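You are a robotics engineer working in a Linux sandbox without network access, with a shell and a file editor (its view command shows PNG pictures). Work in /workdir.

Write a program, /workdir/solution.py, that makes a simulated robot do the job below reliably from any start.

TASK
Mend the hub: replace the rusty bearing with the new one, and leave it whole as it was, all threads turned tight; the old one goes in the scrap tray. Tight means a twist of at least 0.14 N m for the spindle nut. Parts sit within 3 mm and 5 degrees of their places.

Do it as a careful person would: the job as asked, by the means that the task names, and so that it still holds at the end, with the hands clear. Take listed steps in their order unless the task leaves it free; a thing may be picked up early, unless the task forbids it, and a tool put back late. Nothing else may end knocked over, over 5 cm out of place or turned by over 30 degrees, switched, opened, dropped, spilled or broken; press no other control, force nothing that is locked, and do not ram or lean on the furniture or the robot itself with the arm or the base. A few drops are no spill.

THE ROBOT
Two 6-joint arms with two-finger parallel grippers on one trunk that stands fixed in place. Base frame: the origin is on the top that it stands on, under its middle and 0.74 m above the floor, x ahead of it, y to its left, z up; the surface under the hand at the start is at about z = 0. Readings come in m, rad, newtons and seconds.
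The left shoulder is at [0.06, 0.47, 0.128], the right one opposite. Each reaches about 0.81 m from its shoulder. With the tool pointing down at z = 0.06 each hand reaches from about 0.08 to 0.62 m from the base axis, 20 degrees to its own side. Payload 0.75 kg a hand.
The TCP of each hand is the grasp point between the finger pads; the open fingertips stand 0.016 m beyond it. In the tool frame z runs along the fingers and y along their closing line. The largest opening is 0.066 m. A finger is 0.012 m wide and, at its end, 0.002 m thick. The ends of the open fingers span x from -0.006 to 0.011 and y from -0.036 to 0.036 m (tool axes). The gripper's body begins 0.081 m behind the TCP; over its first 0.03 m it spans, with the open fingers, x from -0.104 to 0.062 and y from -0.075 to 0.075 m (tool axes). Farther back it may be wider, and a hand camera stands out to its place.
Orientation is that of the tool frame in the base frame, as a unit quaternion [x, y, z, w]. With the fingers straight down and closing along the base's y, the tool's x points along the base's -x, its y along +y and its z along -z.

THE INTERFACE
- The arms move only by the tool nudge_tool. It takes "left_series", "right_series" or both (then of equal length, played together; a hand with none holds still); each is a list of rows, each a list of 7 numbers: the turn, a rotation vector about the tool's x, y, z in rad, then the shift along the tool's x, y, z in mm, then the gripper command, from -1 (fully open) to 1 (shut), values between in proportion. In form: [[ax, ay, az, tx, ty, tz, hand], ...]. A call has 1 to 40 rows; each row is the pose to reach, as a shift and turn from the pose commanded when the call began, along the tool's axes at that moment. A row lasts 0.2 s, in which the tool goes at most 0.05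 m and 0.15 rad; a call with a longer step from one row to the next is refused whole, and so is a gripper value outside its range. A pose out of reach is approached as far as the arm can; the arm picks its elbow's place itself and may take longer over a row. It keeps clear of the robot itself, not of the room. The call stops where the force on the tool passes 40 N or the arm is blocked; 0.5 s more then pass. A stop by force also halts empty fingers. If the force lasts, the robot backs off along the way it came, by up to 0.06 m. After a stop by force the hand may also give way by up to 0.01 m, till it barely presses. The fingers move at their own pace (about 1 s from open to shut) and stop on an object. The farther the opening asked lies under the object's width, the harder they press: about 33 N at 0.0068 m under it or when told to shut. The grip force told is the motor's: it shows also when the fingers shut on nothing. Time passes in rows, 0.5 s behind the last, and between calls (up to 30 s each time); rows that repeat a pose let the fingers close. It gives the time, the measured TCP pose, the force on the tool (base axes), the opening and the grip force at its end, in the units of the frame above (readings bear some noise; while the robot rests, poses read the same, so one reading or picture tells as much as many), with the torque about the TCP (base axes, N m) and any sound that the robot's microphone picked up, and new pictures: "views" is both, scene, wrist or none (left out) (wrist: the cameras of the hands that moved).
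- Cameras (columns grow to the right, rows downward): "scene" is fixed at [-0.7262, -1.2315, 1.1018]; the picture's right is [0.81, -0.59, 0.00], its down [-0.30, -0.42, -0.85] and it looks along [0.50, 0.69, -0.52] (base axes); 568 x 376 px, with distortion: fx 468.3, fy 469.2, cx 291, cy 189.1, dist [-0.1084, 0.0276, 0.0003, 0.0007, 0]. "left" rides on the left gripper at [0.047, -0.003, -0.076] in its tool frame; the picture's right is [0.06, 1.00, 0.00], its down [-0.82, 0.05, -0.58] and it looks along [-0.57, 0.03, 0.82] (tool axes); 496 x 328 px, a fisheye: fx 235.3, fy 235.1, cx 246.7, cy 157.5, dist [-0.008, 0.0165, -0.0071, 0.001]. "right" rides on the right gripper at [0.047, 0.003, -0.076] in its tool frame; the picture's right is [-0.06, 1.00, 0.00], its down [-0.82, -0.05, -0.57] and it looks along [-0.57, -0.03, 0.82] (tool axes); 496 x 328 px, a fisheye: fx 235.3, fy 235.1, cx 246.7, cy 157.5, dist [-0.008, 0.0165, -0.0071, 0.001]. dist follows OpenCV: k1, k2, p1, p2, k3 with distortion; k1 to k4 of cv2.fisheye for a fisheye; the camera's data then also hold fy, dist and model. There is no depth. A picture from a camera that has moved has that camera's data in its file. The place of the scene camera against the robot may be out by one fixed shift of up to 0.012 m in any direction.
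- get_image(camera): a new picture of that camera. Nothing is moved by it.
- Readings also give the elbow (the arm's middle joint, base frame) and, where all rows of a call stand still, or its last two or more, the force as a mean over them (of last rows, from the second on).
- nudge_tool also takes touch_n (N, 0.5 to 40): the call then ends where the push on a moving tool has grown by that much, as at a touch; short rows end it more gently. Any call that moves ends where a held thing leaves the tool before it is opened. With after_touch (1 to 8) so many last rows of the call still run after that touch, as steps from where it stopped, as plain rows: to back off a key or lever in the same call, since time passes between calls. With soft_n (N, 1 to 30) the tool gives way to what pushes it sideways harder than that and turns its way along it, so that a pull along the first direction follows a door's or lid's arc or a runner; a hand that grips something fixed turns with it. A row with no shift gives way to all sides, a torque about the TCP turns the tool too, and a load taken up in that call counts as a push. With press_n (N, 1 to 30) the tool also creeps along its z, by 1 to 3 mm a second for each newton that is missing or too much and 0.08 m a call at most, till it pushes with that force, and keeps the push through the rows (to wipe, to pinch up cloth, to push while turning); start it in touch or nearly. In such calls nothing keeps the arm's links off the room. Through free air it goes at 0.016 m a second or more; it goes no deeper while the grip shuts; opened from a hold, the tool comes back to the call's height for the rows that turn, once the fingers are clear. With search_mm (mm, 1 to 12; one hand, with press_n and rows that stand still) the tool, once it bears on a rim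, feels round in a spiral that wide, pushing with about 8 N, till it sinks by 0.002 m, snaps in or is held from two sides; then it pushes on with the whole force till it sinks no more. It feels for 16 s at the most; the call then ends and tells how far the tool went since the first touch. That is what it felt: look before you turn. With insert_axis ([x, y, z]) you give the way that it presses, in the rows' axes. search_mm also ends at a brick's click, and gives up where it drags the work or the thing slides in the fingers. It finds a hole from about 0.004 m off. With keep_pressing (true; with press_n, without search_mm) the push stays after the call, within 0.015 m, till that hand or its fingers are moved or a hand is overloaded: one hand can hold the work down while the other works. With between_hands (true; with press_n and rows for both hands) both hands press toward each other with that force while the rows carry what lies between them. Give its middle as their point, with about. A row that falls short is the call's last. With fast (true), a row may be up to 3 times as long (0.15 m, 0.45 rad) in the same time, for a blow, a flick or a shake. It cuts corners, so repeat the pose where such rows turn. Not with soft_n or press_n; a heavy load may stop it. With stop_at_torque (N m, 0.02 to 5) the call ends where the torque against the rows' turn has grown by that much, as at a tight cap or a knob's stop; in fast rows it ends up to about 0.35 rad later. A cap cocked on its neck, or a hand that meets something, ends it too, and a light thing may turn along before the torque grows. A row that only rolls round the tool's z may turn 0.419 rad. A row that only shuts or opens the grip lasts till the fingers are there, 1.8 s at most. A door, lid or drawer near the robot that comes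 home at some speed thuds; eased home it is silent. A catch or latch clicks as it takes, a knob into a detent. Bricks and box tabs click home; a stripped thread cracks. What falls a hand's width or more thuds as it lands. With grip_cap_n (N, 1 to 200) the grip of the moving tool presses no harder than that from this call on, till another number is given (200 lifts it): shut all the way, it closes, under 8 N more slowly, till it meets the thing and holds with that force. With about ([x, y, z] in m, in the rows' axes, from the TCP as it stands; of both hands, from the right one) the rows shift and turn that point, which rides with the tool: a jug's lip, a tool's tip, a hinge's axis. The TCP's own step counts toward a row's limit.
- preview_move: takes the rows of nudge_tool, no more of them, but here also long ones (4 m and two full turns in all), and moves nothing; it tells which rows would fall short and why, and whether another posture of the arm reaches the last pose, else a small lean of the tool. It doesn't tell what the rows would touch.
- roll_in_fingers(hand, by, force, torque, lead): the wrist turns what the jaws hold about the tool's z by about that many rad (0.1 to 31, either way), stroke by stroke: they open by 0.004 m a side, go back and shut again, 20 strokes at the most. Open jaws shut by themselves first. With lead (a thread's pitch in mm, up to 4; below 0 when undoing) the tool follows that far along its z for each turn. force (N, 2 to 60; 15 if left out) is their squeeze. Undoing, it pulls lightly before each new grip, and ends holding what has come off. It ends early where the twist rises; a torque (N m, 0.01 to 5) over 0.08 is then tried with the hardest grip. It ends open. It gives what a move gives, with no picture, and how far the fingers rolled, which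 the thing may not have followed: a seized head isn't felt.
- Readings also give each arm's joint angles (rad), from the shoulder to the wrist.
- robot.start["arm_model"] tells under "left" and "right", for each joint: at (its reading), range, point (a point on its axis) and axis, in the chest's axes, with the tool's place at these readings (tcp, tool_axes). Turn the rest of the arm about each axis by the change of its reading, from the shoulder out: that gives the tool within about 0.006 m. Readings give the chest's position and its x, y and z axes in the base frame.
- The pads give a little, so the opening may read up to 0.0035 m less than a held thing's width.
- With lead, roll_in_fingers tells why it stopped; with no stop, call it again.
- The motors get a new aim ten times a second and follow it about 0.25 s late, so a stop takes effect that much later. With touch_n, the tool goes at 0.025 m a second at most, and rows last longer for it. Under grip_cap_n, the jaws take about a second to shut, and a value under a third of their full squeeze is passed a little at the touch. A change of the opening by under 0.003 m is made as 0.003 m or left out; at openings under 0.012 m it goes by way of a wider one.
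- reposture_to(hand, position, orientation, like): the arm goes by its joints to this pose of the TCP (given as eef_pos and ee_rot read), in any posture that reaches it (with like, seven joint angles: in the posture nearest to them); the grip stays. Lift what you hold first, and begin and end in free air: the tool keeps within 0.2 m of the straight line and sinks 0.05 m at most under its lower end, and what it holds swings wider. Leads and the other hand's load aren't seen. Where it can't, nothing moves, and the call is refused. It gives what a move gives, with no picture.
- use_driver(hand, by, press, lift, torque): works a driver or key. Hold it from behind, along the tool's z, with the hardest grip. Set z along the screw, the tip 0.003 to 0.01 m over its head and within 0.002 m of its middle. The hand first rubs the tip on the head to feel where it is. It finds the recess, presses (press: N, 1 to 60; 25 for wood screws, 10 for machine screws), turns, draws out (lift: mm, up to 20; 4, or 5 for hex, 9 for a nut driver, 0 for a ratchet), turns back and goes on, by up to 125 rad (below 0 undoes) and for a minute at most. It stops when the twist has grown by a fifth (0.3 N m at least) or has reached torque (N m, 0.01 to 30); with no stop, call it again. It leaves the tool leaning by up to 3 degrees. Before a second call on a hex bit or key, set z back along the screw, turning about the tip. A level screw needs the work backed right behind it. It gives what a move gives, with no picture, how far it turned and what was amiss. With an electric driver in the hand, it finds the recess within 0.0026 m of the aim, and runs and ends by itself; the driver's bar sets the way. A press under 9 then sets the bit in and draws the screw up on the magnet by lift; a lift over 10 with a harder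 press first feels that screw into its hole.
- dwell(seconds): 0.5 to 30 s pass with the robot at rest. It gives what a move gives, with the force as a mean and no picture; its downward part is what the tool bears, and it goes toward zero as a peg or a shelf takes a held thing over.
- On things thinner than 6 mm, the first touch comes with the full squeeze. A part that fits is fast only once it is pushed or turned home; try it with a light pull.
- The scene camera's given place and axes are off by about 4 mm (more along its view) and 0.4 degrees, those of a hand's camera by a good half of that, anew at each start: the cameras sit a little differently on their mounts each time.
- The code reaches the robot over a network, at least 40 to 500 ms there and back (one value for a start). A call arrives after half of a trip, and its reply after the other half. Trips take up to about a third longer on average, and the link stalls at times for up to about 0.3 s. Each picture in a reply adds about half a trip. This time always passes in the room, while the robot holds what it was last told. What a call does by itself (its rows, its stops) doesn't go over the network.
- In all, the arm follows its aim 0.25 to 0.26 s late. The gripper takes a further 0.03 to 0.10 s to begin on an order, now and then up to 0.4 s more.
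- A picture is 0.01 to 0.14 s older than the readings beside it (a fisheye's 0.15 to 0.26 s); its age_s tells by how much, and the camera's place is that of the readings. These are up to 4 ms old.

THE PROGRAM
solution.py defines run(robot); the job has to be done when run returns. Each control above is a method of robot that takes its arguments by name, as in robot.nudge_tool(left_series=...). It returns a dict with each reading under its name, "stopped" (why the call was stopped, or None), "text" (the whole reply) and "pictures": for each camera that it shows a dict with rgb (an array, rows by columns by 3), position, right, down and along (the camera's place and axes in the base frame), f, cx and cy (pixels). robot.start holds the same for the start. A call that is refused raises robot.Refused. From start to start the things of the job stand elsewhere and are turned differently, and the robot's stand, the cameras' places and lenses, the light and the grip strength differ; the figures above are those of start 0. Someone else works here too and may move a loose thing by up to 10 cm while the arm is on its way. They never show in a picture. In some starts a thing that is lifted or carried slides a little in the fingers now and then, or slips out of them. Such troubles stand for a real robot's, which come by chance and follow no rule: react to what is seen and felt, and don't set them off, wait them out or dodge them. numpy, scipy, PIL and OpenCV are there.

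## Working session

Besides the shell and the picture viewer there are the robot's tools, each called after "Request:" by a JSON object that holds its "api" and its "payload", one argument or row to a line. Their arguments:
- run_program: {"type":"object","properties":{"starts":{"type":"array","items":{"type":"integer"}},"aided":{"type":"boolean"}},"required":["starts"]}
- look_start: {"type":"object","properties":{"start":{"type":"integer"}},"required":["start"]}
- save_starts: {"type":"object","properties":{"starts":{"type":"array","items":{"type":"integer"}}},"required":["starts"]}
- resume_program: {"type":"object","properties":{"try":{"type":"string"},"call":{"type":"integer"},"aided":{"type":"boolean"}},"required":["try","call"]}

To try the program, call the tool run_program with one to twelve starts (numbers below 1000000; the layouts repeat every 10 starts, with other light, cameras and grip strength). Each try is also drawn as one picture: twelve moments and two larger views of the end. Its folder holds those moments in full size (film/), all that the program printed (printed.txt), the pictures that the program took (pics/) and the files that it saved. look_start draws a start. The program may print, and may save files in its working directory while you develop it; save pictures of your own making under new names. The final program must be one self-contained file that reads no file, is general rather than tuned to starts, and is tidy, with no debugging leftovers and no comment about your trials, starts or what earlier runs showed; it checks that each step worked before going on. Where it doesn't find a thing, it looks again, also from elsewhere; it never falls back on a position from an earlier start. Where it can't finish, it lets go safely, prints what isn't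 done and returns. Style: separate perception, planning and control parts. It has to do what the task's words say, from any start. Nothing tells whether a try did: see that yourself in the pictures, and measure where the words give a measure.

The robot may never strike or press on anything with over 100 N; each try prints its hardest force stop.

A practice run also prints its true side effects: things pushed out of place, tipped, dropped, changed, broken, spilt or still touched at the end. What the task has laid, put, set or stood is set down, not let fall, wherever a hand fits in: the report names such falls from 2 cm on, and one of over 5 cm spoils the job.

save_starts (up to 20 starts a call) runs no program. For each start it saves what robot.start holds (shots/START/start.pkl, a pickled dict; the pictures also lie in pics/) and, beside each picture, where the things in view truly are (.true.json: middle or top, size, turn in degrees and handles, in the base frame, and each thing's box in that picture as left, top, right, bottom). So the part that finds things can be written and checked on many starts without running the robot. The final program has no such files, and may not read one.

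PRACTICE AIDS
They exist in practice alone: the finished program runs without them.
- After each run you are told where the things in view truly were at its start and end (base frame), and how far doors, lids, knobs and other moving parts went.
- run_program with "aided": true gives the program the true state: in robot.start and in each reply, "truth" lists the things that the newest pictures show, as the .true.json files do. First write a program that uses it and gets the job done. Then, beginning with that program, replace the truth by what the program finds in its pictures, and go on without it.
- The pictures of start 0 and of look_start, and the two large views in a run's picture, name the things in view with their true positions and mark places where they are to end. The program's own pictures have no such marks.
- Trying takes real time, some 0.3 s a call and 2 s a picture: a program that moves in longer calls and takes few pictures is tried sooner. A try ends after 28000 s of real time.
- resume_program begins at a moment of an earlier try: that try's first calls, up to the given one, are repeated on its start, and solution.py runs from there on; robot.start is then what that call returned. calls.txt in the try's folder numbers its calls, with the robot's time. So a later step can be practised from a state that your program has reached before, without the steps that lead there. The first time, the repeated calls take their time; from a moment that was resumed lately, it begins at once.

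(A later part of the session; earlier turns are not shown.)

Request:
{"api": "run_program", "payload": {
  "starts": [10,14,15,19,21,16],
  "aided": true
}}

```text
start 10: the program ran to its end; ended at 1616 s after 706 calls; force stops 0; side effects: none; picture: runs/053_start10/film.png
truly, at the start (base frame, m): new bearing middle [0.151, -0.19, 0.008], turned 143.0 degrees; four-stud hub middle [0.14, 0.05, 0.076], turned -90.0 degrees; red grease cap middle [0.14, 0.05, 0.125], turned -90.0 degrees; scrap tray top [0.054, 0.26, 0.004], turned -103.0 degrees; hub leaflet middle [0.447, 0.123, 0.133], turned -99.0 degrees; scrap tray middle [0.054, 0.26, 0.014], turned -103.0 degrees
truly, at the end (base frame, m): four-stud hub middle [0.14, 0.051, 0.076], turned -89.0 degrees; small outer bearing middle [0.14, 0.05, 0.098], turned -89.0 degrees; spindle washer middle [0.14, 0.05, 0.108], turned -83.0 degrees; spindle nut middle [0.032, 0.172, 0.014], turned 166.0 degrees; red grease cap middle [0.211, 0.17, 0.018], turned 14.0 degrees; rusty bearing middle [0.054, 0.257, 0.012], turned -75.0 degrees; scrap tray top [0.054, 0.26, 0.004], turned -103.0 degrees; scrap tray middle [0.054, 0.26, 0.014], turned -103.0 degrees; hub leaflet middle [0.497, 0.119, 0.133], turned -95.0 degrees
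149 Mishap: the left arm was stopped on its way: stopped in row 5 (left hand): the held thing left the tool; the commanded pose is now the measured one.
539 Mishap: the nut is not where it was.
551 Mishap: the nut is not where it was.
567 Mishap: the nut is not where it was.
644 Mishap: the nut is not where it was.
686 Mishap: the fingers do not find the nut.
701 Mishap: the nut is not where it was.
=== TROUBLE 18 701 no more tries

start 14: the program ran to its end; ended at 1362 s after 733 calls; force stops 0; side effects: none; picture: runs/053_start14/film.png
truly, at the start (base frame, m): new bearing middle [0.132, -0.12, 0.008], turned 32.0 degrees; four-stud hub middle [0.14, 0.05, 0.076], turned -90.0 degrees; red grease cap middle [0.14, 0.05, 0.125], turned -90.0 degrees; scrap tray top [0.085, 0.246, 0.004], turned -79.0 degrees; hub leaflet middle [0.388, 0.146, 0.133], turned -81.0 degrees; scrap tray middle [0.085, 0.246, 0.014], turned -79.0 degrees
truly, at the end (base frame, m): four-stud hub middle [0.14, 0.051, 0.076], turned -88.0 degrees; red grease cap middle [0.14, 0.051, 0.125], turned -90.0 degrees; rusty bearing middle [0.083, 0.245, 0.012], turned -96.0 degrees; scrap tray top [0.085, 0.246, 0.004], turned -79.0 degrees; scrap tray middle [0.085, 0.246, 0.014], turned -79.0 degrees; hub leaflet middle [0.388, 0.146, 0.133], turned -81.0 degrees
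=== finished 733

start 15: the program ran to its end; ended at 1004 s after 539 calls; force stops 0; side effects: none; picture: runs/053_start15/film.png
truly, at the start (base frame, m): new bearing middle [0.183, -0.159, 0.008], turned 12.0 degrees; four-stud hub middle [0.14, 0.05, 0.076], turned -90.0 degrees; red grease cap middle [0.14, 0.05, 0.125], turned -90.0 degrees; scrap tray top [0.086, 0.222, 0.004], turned -100.0 degrees; hub leaflet middle [0.417, 0.171, 0.133], turned -105.0 degrees; scrap tray middle [0.086, 0.222, 0.014], turned -100.0 degrees
truly, at the end (base frame, m): new bearing middle [0.276, -0.132, 0.008], turned -58.0 degrees; four-stud hub middle [0.136, 0.022, 0.118], turned -74.0 degrees; small outer bearing middle [0.132, 0.003, 0.129], turned -74.0 degrees; spindle washer middle [0.21, 0.331, 0.002], turned -82.0 degrees; spindle nut middle [0.219, 0.262, 0.008], turned 171.0 degrees; red grease cap middle [0.21, 0.182, 0.018], turned -162.0 degrees; scrap tray top [0.086, 0.222, 0.004], turned -100.0 degrees; scrap tray middle [0.086, 0.222, 0.014], turned -100.0 degrees; hub leaflet middle [0.445, 0.16, 0.133], turned -96.0 degrees
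243 Mishap: a stud of the hub is not in the fingers.
305 Mishap: the hub is not to be seen.
365 Mishap: the hub is not to be seen.
425 Mishap: the hub is not to be seen.
484 Mishap: the hub is not to be seen.
536 Mishap: the hub is not to be seen.
=== TROUBLE 9 536 no more tries

start 19: the program ran to its end; ended at 1354 s after 769 calls; force stops 1, the hardest at 48 N; side effects: none; picture: runs/053_start19/film.png
truly, at the start (base frame, m): new bearing middle [0.158, -0.238, 0.008], turned -88.0 degrees; four-stud hub middle [0.14, 0.05, 0.076], turned -90.0 degrees; red grease cap middle [0.14, 0.05, 0.125], turned -90.0 degrees; scrap tray top [0.194, 0.287, 0.004], turned -74.0 degrees; hub leaflet middle [0.393, 0.109, 0.133], turned -90.0 degrees; scrap tray middle [0.194, 0.287, 0.014], turned -74.0 degrees
truly, at the end (base frame, m): four-stud hub middle [0.141, 0.049, 0.076], turned -90.0 degrees; small outer bearing middle [0.14, 0.05, 0.098], turned -90.0 degrees; spindle washer middle [0.074, 0.264, 0.002], turned -129.0 degrees; spindle nut middle [0.007, 0.204, 0.008], turned 76.0 degrees; red grease cap middle [0.072, 0.176, 0.018], turned 126.0 degrees; rusty bearing middle [0.187, 0.293, 0.012], turned -70.0 degrees; scrap tray top [0.194, 0.287, 0.004], turned -74.0 degrees; scrap tray middle [0.194, 0.287, 0.014], turned -74.0 degrees; hub leaflet middle [0.393, 0.109, 0.133], turned -90.0 degrees
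220 Mishap: a stud of the hub is not in the fingers.
259 Mishap: the fingers do not find the outer bearing.
284 Mishap: the fingers do not find the outer bearing.
308 Mishap: the fingers do not find the outer bearing.
330 Mishap: the fingers do not find the outer bearing.
348 Mishap: the outer bearing is not where it was.
365 Mishap: the fingers do not find the outer bearing.
466 Mishap: the rusty bearing slipped from the fingers.
663 Mishap: the fingers do not find the outer bearing.
680 Mishap: the fingers do not find the outer bearing.
700 Mishap: the fingers do not find the outer bearing.
719 Mishap: the fingers do not find the outer bearing.
743 Mishap: the fingers do not find the outer bearing.
763 Mishap: the fingers do not find the outer bearing.
=== TROUBLE 16 763 no more tries

start 21: the program ran to its end; ended at 803 s after 456 calls; force stops 0; side effects: none; picture: runs/053_start21/film.png
truly, at the start (base frame, m): new bearing middle [0.027, -0.176, 0.008], turned -72.0 degrees; four-stud hub middle [0.14, -0.05, 0.076], turned -90.0 degrees; red grease cap middle [0.14, -0.05, 0.125], turned -90.0 degrees; scrap tray top [0.164, 0.168, 0.004], turned -91.0 degrees; hub leaflet middle [0.416, 0.058, 0.133], turned -98.0 degrees; scrap tray middle [0.164, 0.168, 0.014], turned -91.0 degrees
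truly, at the end (base frame, m): new bearing middle [0.027, -0.176, 0.008], turned -72.0 degrees; bearing spacer middle [0.14, -0.05, 0.075], turned -92.0 degrees; four-stud hub middle [0.171, -0.156, 0.036], turned -92.0 degrees; small outer bearing middle [0.171, -0.157, 0.058], turned -91.0 degrees; spindle washer middle [0.257, -0.274, 0.002], turned -20.0 degrees; spindle nut middle [0.156, -0.286, 0.008], turned -30.0 degrees; red grease cap middle [0.018, -0.268, 0.018], turned -67.0 degrees; rusty bearing middle [0.14, -0.05, 0.053], turned -93.0 degrees; scrap tray top [0.164, 0.168, 0.004], turned -91.0 degrees; scrap tray middle [0.164, 0.168, 0.014], turned -91.0 degrees; hub leaflet middle [0.416, 0.058, 0.133], turned -98.0 degrees
223 Mishap: a stud of the hub is not in the fingers.
261 Mishap: the fingers do not find the outer bearing.
281 Mishap: the fingers do not find the outer bearing.
302 Mishap: the fingers do not find the outer bearing.
325 Mishap: the fingers do not find the outer bearing.
348 Mishap: the fingers do not find the outer bearing.
369 Mishap: the fingers do not find the outer bearing.
407 Mishap: the hub does not come to stand.
415 Mishap: the hub does not come to stand.
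422 Mishap: the hub does not come to stand.
430 Mishap: the hub does not come to stand.
437 Mishap: the hub does not come to stand.
=== TROUBLE 9 437 no more tries

start 16: the program ran to its end; ended at 1449 s after 693 calls; force stops 0; side effects: none; picture: runs/053_start16/film.png
truly, at the start (base frame, m): new bearing middle [0.143, -0.106, 0.008], turned 159.0 degrees; four-stud hub middle [0.14, 0.05, 0.076], turned -90.0 degrees; red grease cap middle [0.14, 0.05, 0.125], turned -90.0 degrees; scrap tray top [0.069, 0.278, 0.004], turned -91.0 degrees; hub leaflet middle [0.432, 0.073, 0.133], turned -101.0 degrees; scrap tray middle [0.069, 0.278, 0.014], turned -91.0 degrees
truly, at the end (base frame, m): four-stud hub middle [0.139, 0.051, 0.076], turned -95.0 degrees; red grease cap middle [0.139, 0.051, 0.125], turned -91.0 degrees; rusty bearing middle [0.069, 0.277, 0.012], turned -97.0 degrees; scrap tray top [0.069, 0.278, 0.004], turned -91.0 degrees; scrap tray middle [0.069, 0.278, 0.014], turned -91.0 degrees; hub leaflet middle [0.432, 0.073, 0.133], turned -101.0 degrees
=== finished 693
```

```bash
cd /workdir; cut -c1-210 runs/053_start19/trace.txt | sed -n '/=== step 9/,$p' | head -100
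```

```text
=== step 9 after call 198 lift off the hub
 198  > remove_hub
 198   > grip
 202    . settle n3  l [175.3  87.7 167.8] off[ 0.2 -0.   1.2] F[ 0. -1.  5.] Tz-0.12 w0.0660
 203    ~ fit_hub pic 203 P([139.3  46.   39.2] tilt 0.8 yaw -45 s0.61) our-stud hub d[-0.7 -5.  -0.8] t0 y-91.0
 205    . settle n2  r [103.9   5.9 165.5] off[-0.   2.  -0.5] F[1. 0. 5.] Tz0.17 w0.0660
 206    ~ fit_hub pic 206 P([139.2  43.1  40.2] tilt 0.8 yaw -53 s0.52) our-stud hub d[-0.8 -7.9  0.2] t0 y-91.0
 207    . settle n1  l [175.7  87.3 120.9] off[0.  1.4 0. ] F[ 0. -2.  7.] Tz-0.12 w0.0235
 208    ~ fit_hub pic 208 P([139.9  46.2  39.3] tilt 1.1 yaw -43 s0.52) our-stud hub d[-0.1 -4.8 -0.7] t0 y-91.0
 209    . settle n1  r [102.3   7.3 123.3] off[ 1.6 -0.9  1.3] F[2. 2. 5.] Tz0.16 w0.0242
 210    ~ fit_hub pic 210 P([141.   43.7  40.4] tilt 0.4 yaw -55 s0.49) our-stud hub d[ 1.  -7.3  0.4] t0 y-91.0
 211    . settle n1  l [176.   87.2  91.5] off[ 0.4 -0.   0.4] F[ 0. -1.  6.] Tz-0.19 w0.0235
 215    . settle n4  r [99.8 10.1 91.5] off[-0.1  0.5 -0.3] F[-0. -1.  4.] Tz0.09 w0.0242
 216    . jaws n1  l [176.1  88.4  89.2] off[ 0.5  1.2 -1.9] F[-1.  4.  5.] Tz-0.11 w0.0110
 217    . jaws n1  r [101.4   9.9  91. ] off[ 1.5  0.3 -0.8] F[-1. -3.  5.] Tz-0.12 w0.0110
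 217   > to_bench
 218    . move n1  l [173.7  89.6  91.3] off[-2.4  1.2 -7.9] F[ -1.  -1. -15.] Tz0.18 w0.0110 r [102.3   8.1  93.2] off[ 0.9 -1.8 -7.8] F[  0.   1. -12.] Tz-0.19 w0.0110
 219    . move n1  l [175.6  89.3 109.4] off[ -2.9   2.1 -12.7] F[ -2.  -1. -17.] Tz0.05 w0.0110 r [102.9   8.4 110.9] off[  2.4  -3.3 -12.9] F[  1.   0. -14.] Tz-0.23 w0.0110
 220    !! stopped in row 6 (right hand): the held thing left the tool; the commanded pose is now the measured one
 220 Mishap: a stud of the hub is not in the fingers.
 220  > recover hub
 220   > free_hands
 220    > let_down
 220     > clear
 221      . ease n1  r [ 97.3  12.  151.3] off[0.1 0.  0.1] F[-0. -3. -2.] Tz-0.10 w0.0000
 222     < clear False
 223       .. l [173.6  89.7 117.8] off[-0.5 -0.1 -5.5] F[-0. -5. -3.] Tz-0.06 w0.0110
 224       .. l [173.2  90.3 114.5] off[-0.9  0.5 -4.8] F[-0. -2. -1.] Tz-0.06 w0.0110
 225       .. l [172.9  90.3 109.7] off[-1.2  0.5 -5.6] F[-1. -5. -2.] Tz0.02 w0.0110
 226       .. l [172.7  90.6 106.1] off[-1.4  0.8 -5.2] F[-0. -5. -2.] Tz0.02 w0.0110
 227       .. l [172.6  90.7 100.8] off[-1.5  0.9 -6.5] F[-2. -5. -2.] Tz-0.04 w0.0110
 228       .. l [172.7  90.9  98.8] off[-1.4  1.1 -4.5] F[ 1. -3.  2.] Tz-0.16 w0.0110
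 229       .. l [173.7  90.8  97.6] off[-0.4  1.  -1.7] F[ 0. -1.  4.] Tz-0.17 w0.0110
 230       .. l [175.5  90.6  95.1] off[ 1.4  0.8 -0.2] F[-0.  2.  8.] Tz-0.19 w0.0110
 231       .. l [175.9  90.3  93.9] off[1.8 0.5 2.6] F[ 1.  4. 12.] Tz-0.25 w0.0110
 232       .. l [177.   89.6  93.4] off[ 2.9 -0.2  6.1] F[ 2.  4. 14.] Tz-0.29 w0.0110
 232     > release (left)
 234      . jaws n1  l [177.4  89.6  93.5] off[0.4 0.  0.1] F[-0.  2. -0.] Tz-0.06 w0.0240
 235    > clear
 236     . ease n1  l [176.7  90.9 150.4] off[ 0.  -0.1  0.3] F[ 1. -2. -0.] Tz0.08 w0.0240
 237     . jaws n1  l [176.7  90.9 150.4] off[ 0.  -0.1  0.3] F[ 0. -1. -0.] Tz0.01 w0.0300
 238    < clear False
 238    > clear
 239     . ease n1  r [ 96.7  13.6 171.6] off[0.  0.8 6.6] F[-0.  2.  4.] Tz0.06 w0.0000
 239    < clear False
 239   < free_hands False
 239   > locate hub
 239    > examine hub (P([138.5  45.9  40. ] tilt 0.0 yaw 0 s0.00) P([138.5  45.9  50. ] tilt 0.0 yaw 0 s0.00) P([138.5  45.9  60. ] tilt 0.0 yaw 0 s0.00) P([138.5  45.9  70. ] tilt 0.0 yaw 0 s0.00)) 0.01 0.005
 245     . settle n1  l [129.3  28.7 239.9] off[-1.  -1.   1.9] F[ 1. -8.  0.] Tz0.01 w0.0660
 247     . settle n1  l [152.4  60.5 236.6] off[ 1.7  1.1 -1.4] F[  4. -16.   7.] Tz0.03 w0.0660
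 248     ~ fit_twice pic 248 P([138.3  45.8  40.1] tilt 0.2 yaw -43 s0.62) our-stud hub d[-2.7 -3.2  0.1] t0 y-89.0
 248    < examine P([138.3  45.8  40.1] tilt 0.2 yaw -43 s0.62)
 248   > locate outer bearing
 248    > examine outer bearing (P([138.5  45.9  90. ] tilt 0.0 yaw 0 s0.00) P([136.9  45.9  93.6] tilt 11.5 yaw 0 s0.00) P([137.7  44.5  93.6] tilt 11.5 yaw 63 s0.00) P([139.4  44.7  93.6] tilt 11.5 yaw 127 s0
 249     . settle n1  l [132.3  30.5 211.6] off[ 2.   0.8 -1.7] F[-1. 15. -6.] Tz-0.02 w0.0660
 251     . settle n1  l [149.   58.6 216.5] off[-1.7 -0.8  3.2] F[  3. -14.   6.] Tz0.01 w0.0660
 252     ~ fit_twice pic 252 P([132.1  45.6 120.7] tilt 0.7 yaw 0 s0.67) 
 252    < examine P([132.1  45.6 120.7] tilt 0.7 yaw 0 s0.67)
 252   > stow outer bearing
 252    > take outer bearing
 252     > reach_for outer bearing
 252      > grasp left outer bearing P([132.1  45.6 120.7] tilt 0.0 yaw 0 s0.67) 0.0562 ()
 252      < grasp (-0.3557 0)
 253      . settle n1  l [135.9  45.3 196.9] off[ 1.4  0.5 -0.9] F[0. 1. 4.] Tz-0.02 w0.0660
 254      ~ fit pic 254 P([131.8  46.7 120.7] tilt 0.0 yaw 0 s0.57) 
 255      . settle n1  l [132.7  45.7 162.7] off[-1.5 -0.2  0. ] F[-0.  1.  4.] Tz0.00 w0.0559
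 256      ~ fit pic 256 P([130.9  46.9 116.8] tilt 0.4 yaw -0 s0.53) 
 258      . settle n2  l [133.2  46.6 140.4] off[0.  1.1 0.4] F[ 0. -2.  5.] Tz0.02 w0.0559
 258     < reach_for P([130.9  46.9 116.8] tilt 0.4 yaw -0 s0.53)
 259     . jaws n1  l [134.   47.  139.3] off[ 0.8  1.5 -0.7] F[-1.  4.  6.] Tz0.02 w0.0149
 259 Mishap: the fingers do not find the outer bearing.
 259   > recover outer bearing
 259    > free_hands
 259     > let_down
 259      > clear
 260       . ease n1  r [ 200.5 -322.9  314.9] off[-0.7  3.5 -0.2] F[ 3. -2.  6.] Tz0.24 w0.0660
 260      < clear False
 261        .. l [134.   47.  139.3] off[0. 0. 4.] F[-1.  2. 14.] Tz-0.02 w0.0149
 262        .. l [134.   47.1 139.3] off[0.  0.1 8. ] F[-1. -1. 20.] Tz0.01 w0.0149
 263        .. l [133.9  47.2 139.4] off[-0.1  0.2 12.1] F[-2.  0. 26.] Tz0.01 w0.0149
 264        .. l [133.9  47.4 139.5] off[-0.1  0.4 16.2] F[-1.  2. 28.] Tz0.01 w0.0149
 265        .. l [133.9  47.5 139.5] off[-0.1  0.5 20.2] F[-1.  5. 34.] Tz-0.01 w0.0146
 265      > release (left)
 266       !! stopped in row 6 (left hand): the held thing left the tool; the commanded pose is now the measured one
 267       . jaws n1  l [134.1  49.4 140.2] off[-0.5  0.   0. ] F[-0. -1.  0.] Tz-0.03 w0.0240
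 268     > clear
 269      . ease n1  l [133.9  49.6 198.2] off[-0.5 -0.1  0.4] F[-2.  3. -2.] Tz0.01 w0.0240
 270      . jaws n1  l [134.4  49.8 198.2] off[0.  0.1 0.4] F[ 0.  2. -1.] Tz0.05 w0.0300
 270     < clear False
 270     > clear
 271      . ease n1  r [ 199.7 -319.6  313. ] off[-0.8  3.3 -1.9] F[ 1. -2.  0.] Tz0.23 w0.0660
 271     < clear False
 271    < free_hands False
 271    > locate outer bearing
 271     > examine outer bearing (P([138.5  45.9  90. ] tilt 0.0 yaw 0 s0.00) P([136.9  45.9  93.6] tilt 11.5 yaw 0 s0.00) P([137.7  44.5  93.6] tilt 11.5 yaw 63 s0.00) P([139.4  44.7  93.6] tilt 11.5 yaw 127 s
 272      . settle n1  l [132.   28.8 210.3] off[ 1.7 -0.9 -3. ] F[-2. 15. -6.] Tz0.02 w0.0660
 274      . settle n1  l [148.   59.1 214.2] off[-2.7 -0.3  0.9] F[  2. -16.   6.] Tz0.03 w0.0660
 275      ~ fit_twice pic 275 P([131.9  45.4 120.6] tilt 0.5 yaw -0 s0.63) 
 275     < examine P([131.9  45.4 120.6] tilt 0.5 yaw -0 s0.63)
 275   > stow outer bearing
```

```bash
cd /workdir; cut -c1-210 runs/053_start15/trace.txt | sed -n '/=== step 9/,$p' | head -80
```

```text
=== step 9 after call 218 lift off the hub
 218  > remove_hub
 218   > grip
 222    . settle n3  l [177.5  90.7 167.1] off[ 0.  -0.8  0.6] F[ 1. -0.  6.] Tz-0.15 w0.0660
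 223    ~ fit_hub pic 223 P([140.4  50.1  39.9] tilt 0.5 yaw -44 s0.54) our-stud hub d[ 0.4 -1.9 -0.1] t0 y-90.0
 225    . settle n2  r [107.7   6.9 167.8] off[-0.5  0.3  1.8] F[1. 1. 6.] Tz0.01 w0.0660
 226    ~ fit_hub pic 226 P([141.   52.7  40.9] tilt 0.4 yaw -41 s0.55) our-stud hub d[1.  0.7 0.9] t0 y-90.0
 227    . settle n1  l [176.   91.7 122.2] off[-0.6  0.7  0.8] F[ 0. -1.  6.] Tz-0.14 w0.0238
 228    ~ fit_hub pic 228 P([139.   50.4  40.7] tilt 0.9 yaw -45 s0.42) our-stud hub d[-1.  -1.6  0.7] t0 y-90.0
 229    . settle n1  r [109.5   9.2 121.4] off[ 0.4 -0.  -0.8] F[-0.  1.  6.] Tz0.08 w0.0235
 230    ~ fit_hub pic 230 P([140.5  53.1  40.5] tilt 0.1 yaw -41 s0.45) our-stud hub d[0.5 1.1 0.5] t0 y-90.0
 231    . settle n1  l [176.7  90.9  91.2] off[ 0.2 -0.  -0.8] F[ 0. -2.  6.] Tz-0.18 w0.0238
 235    . settle n4  r [108.4   9.   91.5] off[ 0.8 -0.  -0.1] F[0. 2. 5.] Tz0.08 w0.0235
 236    . jaws n1  l [176.5  91.1  89.9] off[ 0.   0.2 -2.1] F[ 1. -1.  7.] Tz-0.22 w0.0110
 237    . jaws n1  r [105.8   7.9  89.9] off[-1.8 -1.1 -1.7] F[-3. -3.  6.] Tz0.01 w0.0110
 237   > to_bench
 238    . move n1  l [175.6  92.9  92.2] off[-0.9  1.8 -7.7] F[  2.  -6. -13.] Tz0.04 w0.0110 r [107.7   6.5  92.3] off[ 1.9 -1.4 -7.6] F[ -0.  -1. -14.] Tz0.00 w0.0112
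 239    . move n1  l [175.8  92.9 110.6] off[ -1.8   3.3 -12. ] F[  0.  -0. -18.] Tz0.03 w0.0110 r [107.7   6.7 109.5] off[  4.   -2.3 -13. ] F[  3.   0. -14.] Tz-0.10 w0.0112
 240    . move n1  l [176.5  92.2 139.6] off[ -2.1   4.1 -12.3] F[  1.   1. -16.] Tz-0.15 w0.0110 r [106.7   7.3 138.1] off[  5.2  -2.6 -14.8] F[  2.   0. -15.] Tz-0.11 w0.0110
 241    . move n1  l [177.2  90.2 165.8] off[ -1.6   2.9 -11.4] F[  0.   0. -17.] Tz-0.10 w0.0110 r [104.4   8.6 164.9] off[  4.   -1.6 -14.8] F[  2.   1. -14.] Tz-0.12 w0.0110
 242    . move n1  l [177.3  89.8 190. ] off[ -0.9   1.5 -11.3] F[  0.  -1. -15.] Tz-0.07 w0.0110 r [104.    8.6 189.4] off[  2.3  -0.8 -15.3] F[  1.   2. -15.] Tz-0.01 w0.0110
 243    !! stopped in row 7 (right hand): the held thing left the tool; the commanded pose is now the measured one
 243 Mishap: a stud of the hub is not in the fingers.
 243  > recover hub
 243   > free_hands
 243    > let_down
 243     > clear
 244      . ease n1  r [105.  -35.3 204.4] off[0.  0.1 0. ] F[ 0. -0. -0.] Tz-0.02 w0.0000
 244     < clear False
 245       .. l [170.6  45.3 175.6] off[-3.1  1.  -5.8] F[-2. -4.  1.] Tz-0.03 w0.0110
 246       .. l [170.6  44.3 173.6] off[-3.1  0.  -3.8] F[-2. -4.  4.] Tz-0.04 w0.0110
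 247       .. l [170.9  43.3 171.5] off[-2.8 -1.  -1.9] F[-1. -5.  5.] Tz-0.02 w0.0110
 248       .. l [170.6  42.5 170.7] off[-3.1 -1.8  1.3] F[-0. -3.  7.] Tz-0.02 w0.0110
 249       .. l [170.5  41.7 169.5] off[-3.2 -2.6  4.1] F[ 0. -4. 12.] Tz-0.08 w0.0110
 250       .. l [170.2  41.9 169.3] off[-3.5 -2.4  7.9] F[ 0. -5. 20.] Tz-0.30 w0.0110
 250     > release (left)
 252      . jaws n1  l [170.3  41.6 170.1] off[ 0.1 -0.3  0.8] F[ 1. -2. -1.] Tz0.05 w0.0240
 253    > clear
 254     . ease n1  l [170.4  42.1 226.7] off[0.2 0.2 0.2] F[ 1.  1. -1.] Tz0.11 w0.0240
 255     . jaws n1  l [169.6  41.6 226.8] off[-0.6 -0.3  0.3] F[-2.  2. -2.] Tz0.06 w0.0300
 255    < clear False
 255    > clear
 256     . ease n1  r [104.9 -35.3 204.4] off[-0.1  0.   0. ] F[-0. -0. -1.] Tz-0.01 w0.0000
 256    < clear False
 256   < free_hands False
 256   > locate hub
 256    > examine hub (P([142.   49.4  40. ] tilt 0.0 yaw 0 s0.00) P([142.   49.4  50. ] tilt 0.0 yaw 0 s0.00) P([142.   49.4  60. ] tilt 0.0 yaw 0 s0.00) P([142.   49.4  70. ] tilt 0.0 yaw 0 s0.00)) 0.01 0.005
 261     . settle n1  l [123.1  52.4 238.2] off[-1.1 -0.4  0.2] F[  1. -15.   6.] Tz0.05 w0.0660
 262     W four-stud hub [0.136, 0.022, 0.118] tilt 58 yaw -74.0 was [0.14, 0.052, 0.076] -90.0
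 262     W small outer bearing [0.132, 0.003, 0.129] tilt 58 yaw -74.0 was [0.14, 0.05, 0.098] -91.0
 263     . settle n1  l [157.8  41.1 236.5] off[-0.4 -0.  -1.5] F[-3. 15. -8.] Tz-0.03 w0.0660
 264     ~ fit_twice pic 264 P([142.2  43.3  90.1] tilt 0.3 yaw 8 s0.16) 
 264    < examine P([142.2  43.3  90.1] tilt 0.3 yaw 8 s0.16)
 264    > survey
 273    < survey (   )
 273    > spotted (   ) hub
 273     ~ find_loose pic 273 P([ 78.6 229.8  -0.4] tilt 0.8 yaw 29 s0.18) 
 273     ~ find_loose pic 273 P([ 80.7 237.2   1.6] tilt 0.2 yaw -39 s0.17) 
 273     ~ find_loose pic 273 P([0. 0. 0.] tilt 0.0 yaw 0 s0.00) 
 273     ~ find_loose pic 273 P([407.6 -70.3  -1. ] tilt 0.4 yaw 20 s0.15) 
 273    < spotted (P([ 78.6 229.8   0.1] tilt 0.0 yaw 29 s0.18) P([407.6 -70.3   0. ] tilt 0.0 yaw 20 s0.15) P([428.9  23.1   0. ] tilt 0.0 yaw 10 s0.13) P([356.3 356.    0. ] tilt 0.0 yaw -20 s0.12))
 273    > examine hub (P([ 78.6 229.8   0. ] tilt 0.0 yaw 0 s0.00)) 0.022 0.012
 277     . settle n1  l [ 60.7 225.9 119.1] off[-0.1 -0.   1.1] F[ 0. -1.  6.] Tz-0.01 w0.0660
 279     . settle n1  l [ 96.7 228.9 115.2] off[-0.   0.2 -2.8] F[-1. -3.  5.] Tz-0.04 w0.0660
 280     ~ fit_twice pic 280 P([ 74.1 225.9  10.1] tilt 1.4 yaw 0 s0.14) 
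 280    < examine P([ 74.1 225.9  10.1] tilt 1.4 yaw 0 s0.14)
 280    > examine hub (P([407.6 -70.3   0. ] tilt 0.0 yaw 0 s0.00)) 0.022 0.012
 286     . settle n1  r [423.1 -76.1 221.9] off[-1.8 -0.2 13.9] F[-3. -2. -2.] Tz-0.07 w0.0660
 288     . settle n1  r [394.9 -60.1 192.7] off[  2.3   0.  -15.3] F[18. 23.  8.] Tz0.01 w0.0660
 289     ~ fit_twice pic 289 P([398.5 -83.9   4.1] tilt 0.3 yaw 39 s0.10) 
 289    < examine P([398.5 -83.9   4.1] tilt 0.3 yaw 39 s0.10)
 289    > examine hub (P([428.9  23.1   0. ] tilt 0.0 yaw 0 s0.00)) 0.022 0.012
 298    > examine hub (P([356.3 356.    0. ] tilt 0.0 yaw 0 s0.00)) 0.022 0.012
 302     . settle n1  l [356.8 338.9 207.2] off[-0.1  1.1 -0.8] F[-0.  1.  2.] Tz-0.04 w0.0660
 303     W hub leaflet [0.449, 0.156, 0.133] tilt 0 yaw -96.0 was [0.417, 0.171, 0.133] -105.0
 304     . settle n1  l [361.5 373.3 208.7] off[ 0.8 -0.3  0.7] F[10. -4.  2.] Tz-0.03 w0.0660
 305     ~ fit_twice pic 305 P([377.7 348.1   0.3] tilt 0.8 yaw -2 s0.10) 
 305    < examine P([377.7 348.1   0.3] tilt 0.8 yaw -2 s0.10)
 305 Mishap: the hub is not to be seen.
 305  > recover hub
```

```bash
cd /workdir; cut -c1-190 runs/053_start21/trace.txt | sed -n '/=== step 9/,$p' | awk '$1<262 || $1>=369' | grep -v "clear\|ease" | sed -n '18,110p'
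```

```text
 223    !! stopped in row 6 (left hand): the held thing left the tool; the commanded pose is now the measured one
 223 Mishap: a stud of the hub is not in the fingers.
 223  > recover hub
 223   > free_hands
 223    > let_down
 226       .. r [168.2 -98.   94.1] off[-1.3 -0.1 -5.4] F[-1.  4. -0.] Tz0.09 w0.0112
 227       .. r [168.8 -98.   92.7] off[-0.7 -0.1 -2.8] F[1. 2. 4.] Tz0.16 w0.0110
 228       .. r [169.5 -98.3  90.2] off[ 0.  -0.4 -1.3] F[-0. -0.  6.] Tz0.19 w0.0110
 229       .. r [170.1 -97.7  89.5] off[0.6 0.2 2. ] F[-1. -2. 12.] Tz0.24 w0.0110
 230       .. r [170.9 -97.   89.1] off[1.4 0.9 5.6] F[ 1. -4. 15.] Tz0.25 w0.0110
 231       .. r [171.4 -96.   88.4] off[1.9 1.9 8.9] F[ 1. -5. 18.] Tz0.23 w0.0112
 233      . jaws n1  r [170.7 -95.5  89.1] off[-0.7  0.5  0.7] F[-4. -6. -0.] Tz-0.07 w0.0238
 237     . jaws n1  r [171.2 -95.6 146.6] off[0.1 1.3 1.4] F[1. 3. 4.] Tz0.10 w0.0301
 238   < free_hands False
 238   > locate hub
 238    > examine hub (P([136.2 -52.7  40. ] tilt 0.0 yaw 0 s0.00) P([136.2 -52.7  50. ] tilt 0.0 yaw 0 s0.00) P([136.2 -52.7  60. ] tilt 0.0 yaw 0 s0.00) P([136.2 -52.7  70. ] tilt 0.0 yaw 
 244     . settle n1  r [148.2 -65.3 239.7] off[-0.2  0.8  1.7] F[ 2. 14.  4.] Tz0.01 w0.0661
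 245     W four-stud hub [0.141, -0.05, 0.076] tilt 0 yaw -91.0 was [0.14, -0.052, 0.076] -89.0
 246     . settle n1  r [129.2 -37.  237.4] off[ 1.2 -0.5 -0.6] F[ -2. -16.  -8.] Tz-0.01 w0.0661
 247     ~ fit_twice pic 247 P([136.3 -52.8  38.6] tilt 0.2 yaw -43 s0.57) our-stud hub d[-4.7 -2.8 -1.4] t0 y-91.0
 247    < examine P([136.3 -52.8  38.6] tilt 0.2 yaw -43 s0.57)
 247   > locate outer bearing
 247    > examine outer bearing (P([136.2 -52.7  90. ] tilt 0.0 yaw 0 s0.00) P([134.6 -52.7  93.6] tilt 11.5 yaw 0 s0.00) P([135.5 -54.1  93.6] tilt 11.5 yaw 63 s0.00) P([137.1 -54.   93.6] 
 248     . settle n1  r [147.5 -66.2 214.5] off[-0.9 -0.1  1.1] F[ 2. 15.  5.] Tz-0.02 w0.0661
 250     . settle n1  r [129.6 -37.7 211.1] off[ 1.6 -1.2 -2.3] F[ -2. -15.  -7.] Tz0.05 w0.0661
 251     ~ fit_twice pic 251 P([133.5 -54.8 109.9] tilt 0.2 yaw 0 s0.56) uter bearing d[-6.5 -4.8 19.9] t0 y-91.0
 251    < examine P([133.5 -54.8 109.9] tilt 0.2 yaw 0 s0.56)
 251   > stow outer bearing
 251    > take outer bearing
 251     > reach_for outer bearing
 251      > grasp right outer bearing P([133.5 -54.8 109.9] tilt 0.0 yaw 0 s0.56) 0.0562 ()
 251      < grasp (0.6104 0)
 253      . settle n2  r [136.6 -54.4 187. ] off[ 1.1 -1.   0.1] F[-0.  2.  5.] Tz-0.02 w0.0661
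 254      ~ fit pic 254 P([131.5 -56.3 112.5] tilt 0.2 yaw 0 s0.52) 
 255      . settle n1  r [133.9 -55.5 154.3] off[ 0.4 -0.6 -0.3] F[1. 3. 5.] Tz0.01 w0.0560
 256      ~ fit pic 256 P([130.  -56.7 113.5] tilt 0.0 yaw 0 s0.50) 
 260      . settle n4  r [132.4 -54.7 136.4] off[0.7 0.5 0.1] F[0. 2. 6.] Tz0.02 w0.0560
 260     < reach_for P([130.  -56.7 113.5] tilt 0.0 yaw 0 s0.50)
 261     . jaws n1  r [131.5 -54.9 134.8] off[-0.2  0.3 -1.5] F[ 1. -0.  4.] Tz0.04 w0.0166
 261 Mishap: the fingers do not find the outer bearing.
 261   > recover outer bearing
 261    > free_hands
 261     > let_down
 369     . jaws n1  r [134.4 -59.  140.6] off[-0.1  0.1 -3. ] F[2. 4. 3.] Tz0.01 w0.0000
 369 Mishap: the fingers do not find the outer bearing.
 369  > remove_hub
 369   > grip
 375    . settle n4  l [ 99.5 -13.5 167. ] off[ 0.2 -1.   1. ] F[-0. -1.  5.] Tz-0.06 w0.0657
 376    ~ fit_hub pic 376 P([136.8 -53.5  39.9] tilt 0.4 yaw -48 s0.63) our-stud hub d[-4.2 -3.5 -0.1] t0 y-91.0
 379    . settle n3  r [173.6 -93.6 166.7] off[-0.8 -0.7  0.7] F[0. 1. 5.] Tz0.08 w0.0657
 380    ~ fit_hub pic 380 P([135.7 -54.5  39.1] tilt 0.3 yaw -43 s0.58) our-stud hub d[-5.3 -4.5 -0.9] t0 y-91.0
 381    . settle n1  l [103.4 -10.7 121.1] off[-0.7  0.3 -0.2] F[-1. -1.  4.] Tz-0.06 w0.0241
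 382    ~ fit_hub pic 382 P([137.2 -53.1  40.2] tilt 0.8 yaw -47 s0.57) our-stud hub d[-3.8 -3.1  0.2] t0 y-91.0
 383    . settle n1  r [174.9 -93.5 120.2] off[ 0.7  0.4 -0. ] F[1. 1. 6.] Tz0.09 w0.0241
 384    ~ fit_hub pic 384 P([135.  -54.6  39.2] tilt 0.3 yaw -44 s0.50) our-stud hub d[-6.  -4.6 -0.8] t0 y-91.0
 386    . settle n2  l [103.7 -11.3  91.1] off[ 0.1  0.6 -0.8] F[ 1. -2.  5.] Tz-0.06 w0.0241
 391    . settle n5  r [172.6 -94.3  91.2] off[0.3 1.2 1.2] F[0. 1. 5.] Tz0.13 w0.0241
 392    . jaws n1  l [103.5 -10.8  89.3] off[-0.1  1.1 -2.6] F[1. 0. 5.] Tz-0.05 w0.0112
 393    . jaws n1  r [172.7 -94.7  90.5] off[0.4 0.8 0.5] F[-2. -1.  5.] Tz0.05 w0.0112
 393   > to_bench
 394    . move n1  l [104.3  -9.4  91.4] off[ 0.8  1.4 -7.9] F[  1.  -8. -12.] Tz-0.03 w0.0112 r [169.8 -96.5  92.2] off[-2.9 -1.8 -8.3] F[ -2.   3. -15.] Tz-0.07 w0.0112
 395    . move n1  l [104.5  -9.1 111.1] off[  1.9   3.  -11.1] F[  1.  -1. -14.] Tz0.10 w0.0112 r [171.7 -95.6 112.5] off[ -4.   -2.6 -11.3] F[ -2.   0. -16.] Tz0.04 w0.0112
 396    . move n1  l [103.4 -10.6 137.3] off[  2.1   2.8 -13.1] F[  2.  -3. -14.] Tz0.03 w0.0112 r [173.3 -94.4 141.4] off[ -3.7  -1.9 -10.4] F[ -2.   1. -14.] Tz0.03 w0.0112
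 397    . move n1  l [103.2 -10.6 162.6] off[  1.9   2.9 -14.8] F[  1.  -2. -15.] Tz0.02 w0.0112 r [173.2 -94.7 166.4] off[-3.3 -1.8 -9.5] F[ -1.   0. -14.] Tz0.07 w0.0112
 398    . move n1  l [102.7 -11.  188.1] off[  1.3   2.4 -16. ] F[  1.  -2. -17.] Tz0.03 w0.0112 r [173.6 -94.4 191.2] off[-2.6 -1.2 -8.8] F[  0.   1. -12.] Tz0.00 w0.0112
 399    . move n1  l [119.2 -99.7 194.6] off[ -0.7   1.5 -10.7] F[ -3.  20. -12.] Tz0.02 w0.0112 r [ 192.4 -182.   193.9] off[-1.  -0.1 -5.4] F[ 6. 10. -3.] Tz0.05 w0.0112
 400    . move n1  l [ 126.2 -127.8  121.2] off[-1.3  1.2 -8.8] F[-2. 16. -7.] Tz-0.12 w0.0112 r [ 196.2 -212.5  123.2] off[-1.9 -0.1 -2.7] F[-1.  3. -0.] Tz0.20 w0.0112
 402    . move n2  l [ 128.8 -127.4   72.9] off[  1.8   1.6 -10.2] F[ 1. -6. -2.] Tz-0.21 w0.0112 r [ 197.  -212.8   74.9] off[-1.7 -1.3 -2.4] F[-0.  2. -2.] Tz0.25 w0.0112
 402    > put_down 0.06
 403       .. l [ 128.8 -127.5   69.8] off[ 1.8  1.5 -9.3] F[ 2. -2. -3.] Tz-0.15 w0.0112 r [ 197.3 -212.6   71.6] off[-1.4 -1.1 -1.7] F[0. 2. 0.] Tz0.33 w0.0112
 404       .. l [ 128.9 -127.2   65.6] off[ 1.9  1.8 -9.5] F[ 2. -5. -2.] Tz-0.16 w0.0112 r [ 197.  -212.5   67.7] off[-1.7 -1.  -1.6] F[ 1.  2. -0.] Tz0.23 w0.0112
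 405       .. l [ 128.8 -127.2   65.3] off[ 1.8  1.8 -5.8] F[ 2. -3.  9.] Tz-0.27 w0.0112 r [ 197.5 -212.    64.6] off[-1.2 -0.5 -0.7] F[1. 0. 3.] Tz0.23 w0.0112
 406       .. l [ 128.7 -127.5   65.7] off[ 1.7  1.5 -1.4] F[ 2. -3. 13.] Tz-0.28 w0.0113 r [ 198.5 -211.3   61.7] off[-0.2  0.2  0.4] F[2. 1. 3.] Tz0.22 w0.0112
 407       .. l [ 128.9 -127.9   66.1] off[1.9 1.1 3. ] F[ 3.  1. 16.] Tz-0.27 w0.0115 r [ 199.  -210.8   57.7] off[0.3 0.7 0.4] F[ 3. -0.  4.] Tz0.20 w0.0112
 407    < put_down True
 407 Mishap: the hub does not come to stand.
 407  > recover hub
 407   > free_hands
 407    > to_bench
 408     . move n1  l [ 127.9 -127.8  106.2] off[  2.4   1.4 -10.1] F[  1.  -2. -12.] Tz0.00 w0.0112 r [ 193.7 -215.9  112.3] off[-2.4 -3.3 -7.8] F[  1.   1. -18.] Tz-0.02 w0.0112
 410     . move n2  l [ 127.5 -126.4   71.3] off[  4.6   4.8 -13.9] F[-1. 20. -8.] Tz0.10 w0.0112 r [ 196.4 -211.3   75.8] off[-3.  -1.1 -3.3] F[-1.  0.  3.] Tz0.30 w0.0112
 410     > put_down 0.06
 411        .. l [ 126.7 -128.6   69.5] off[  3.8   2.6 -11.7] F[ 2. -1. -1.] Tz-0.07 w0.0112 r [ 197.3 -211.4   72.4] off[-2.1 -1.2 -2.7] F[-0.  0.  1.] Tz0.35 w0.0112
 412        .. l [ 126.5 -128.5   66.3] off[  3.6   2.7 -10.9] F[ 1. -1. -1.] Tz-0.07 w0.0112 r [ 197.7 -210.9   69.3] off[-1.7 -0.7 -1.8] F[-1.  0.  1.] Tz0.30 w0.0112
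 413        .. l [ 126.5 -128.8   65.1] off[ 3.6  2.4 -8.1] F[ 2. -2.  6.] Tz-0.07 w0.0112 r [ 198.3 -210.2   66.3] off[-1.1 -0.  -0.8] F[0. 1. 2.] Tz0.30 w0.0112
 414        .. l [ 126.3 -129.6   65.5] off[ 3.4  1.6 -3.7] F[ 3. -5. 12.] Tz-0.32 w0.0112 r [ 199.7 -209.6   63.1] off[0.3 0.6 0. ] F[2. 1. 4.] Tz0.16 w0.0112
 415        .. l [ 126.3 -129.7   65.7] off[3.4 1.5 0.5] F[ 3. -2. 14.] Tz-0.28 w0.0113 r [ 199.5 -209.5   59.2] off[0.1 0.7 0.1] F[ 4. -0.  3.] Tz0.17 w0.0112
 415     < put_down True
 415 Mishap: the hub does not come to stand.
 415  > recover hub
 415   > free_hands
 415    > to_bench
 416     . move n1  l [ 124.6 -128.4  107.4] off[  0.5   1.3 -11.4] F[  0.  -4. -12.] Tz-0.06 w0.0112 r [ 192.9 -214.9  112.8] off[-3.4 -2.4 -7.6] F[  0.   3. -18.] Tz-0.08 w0.0112
```

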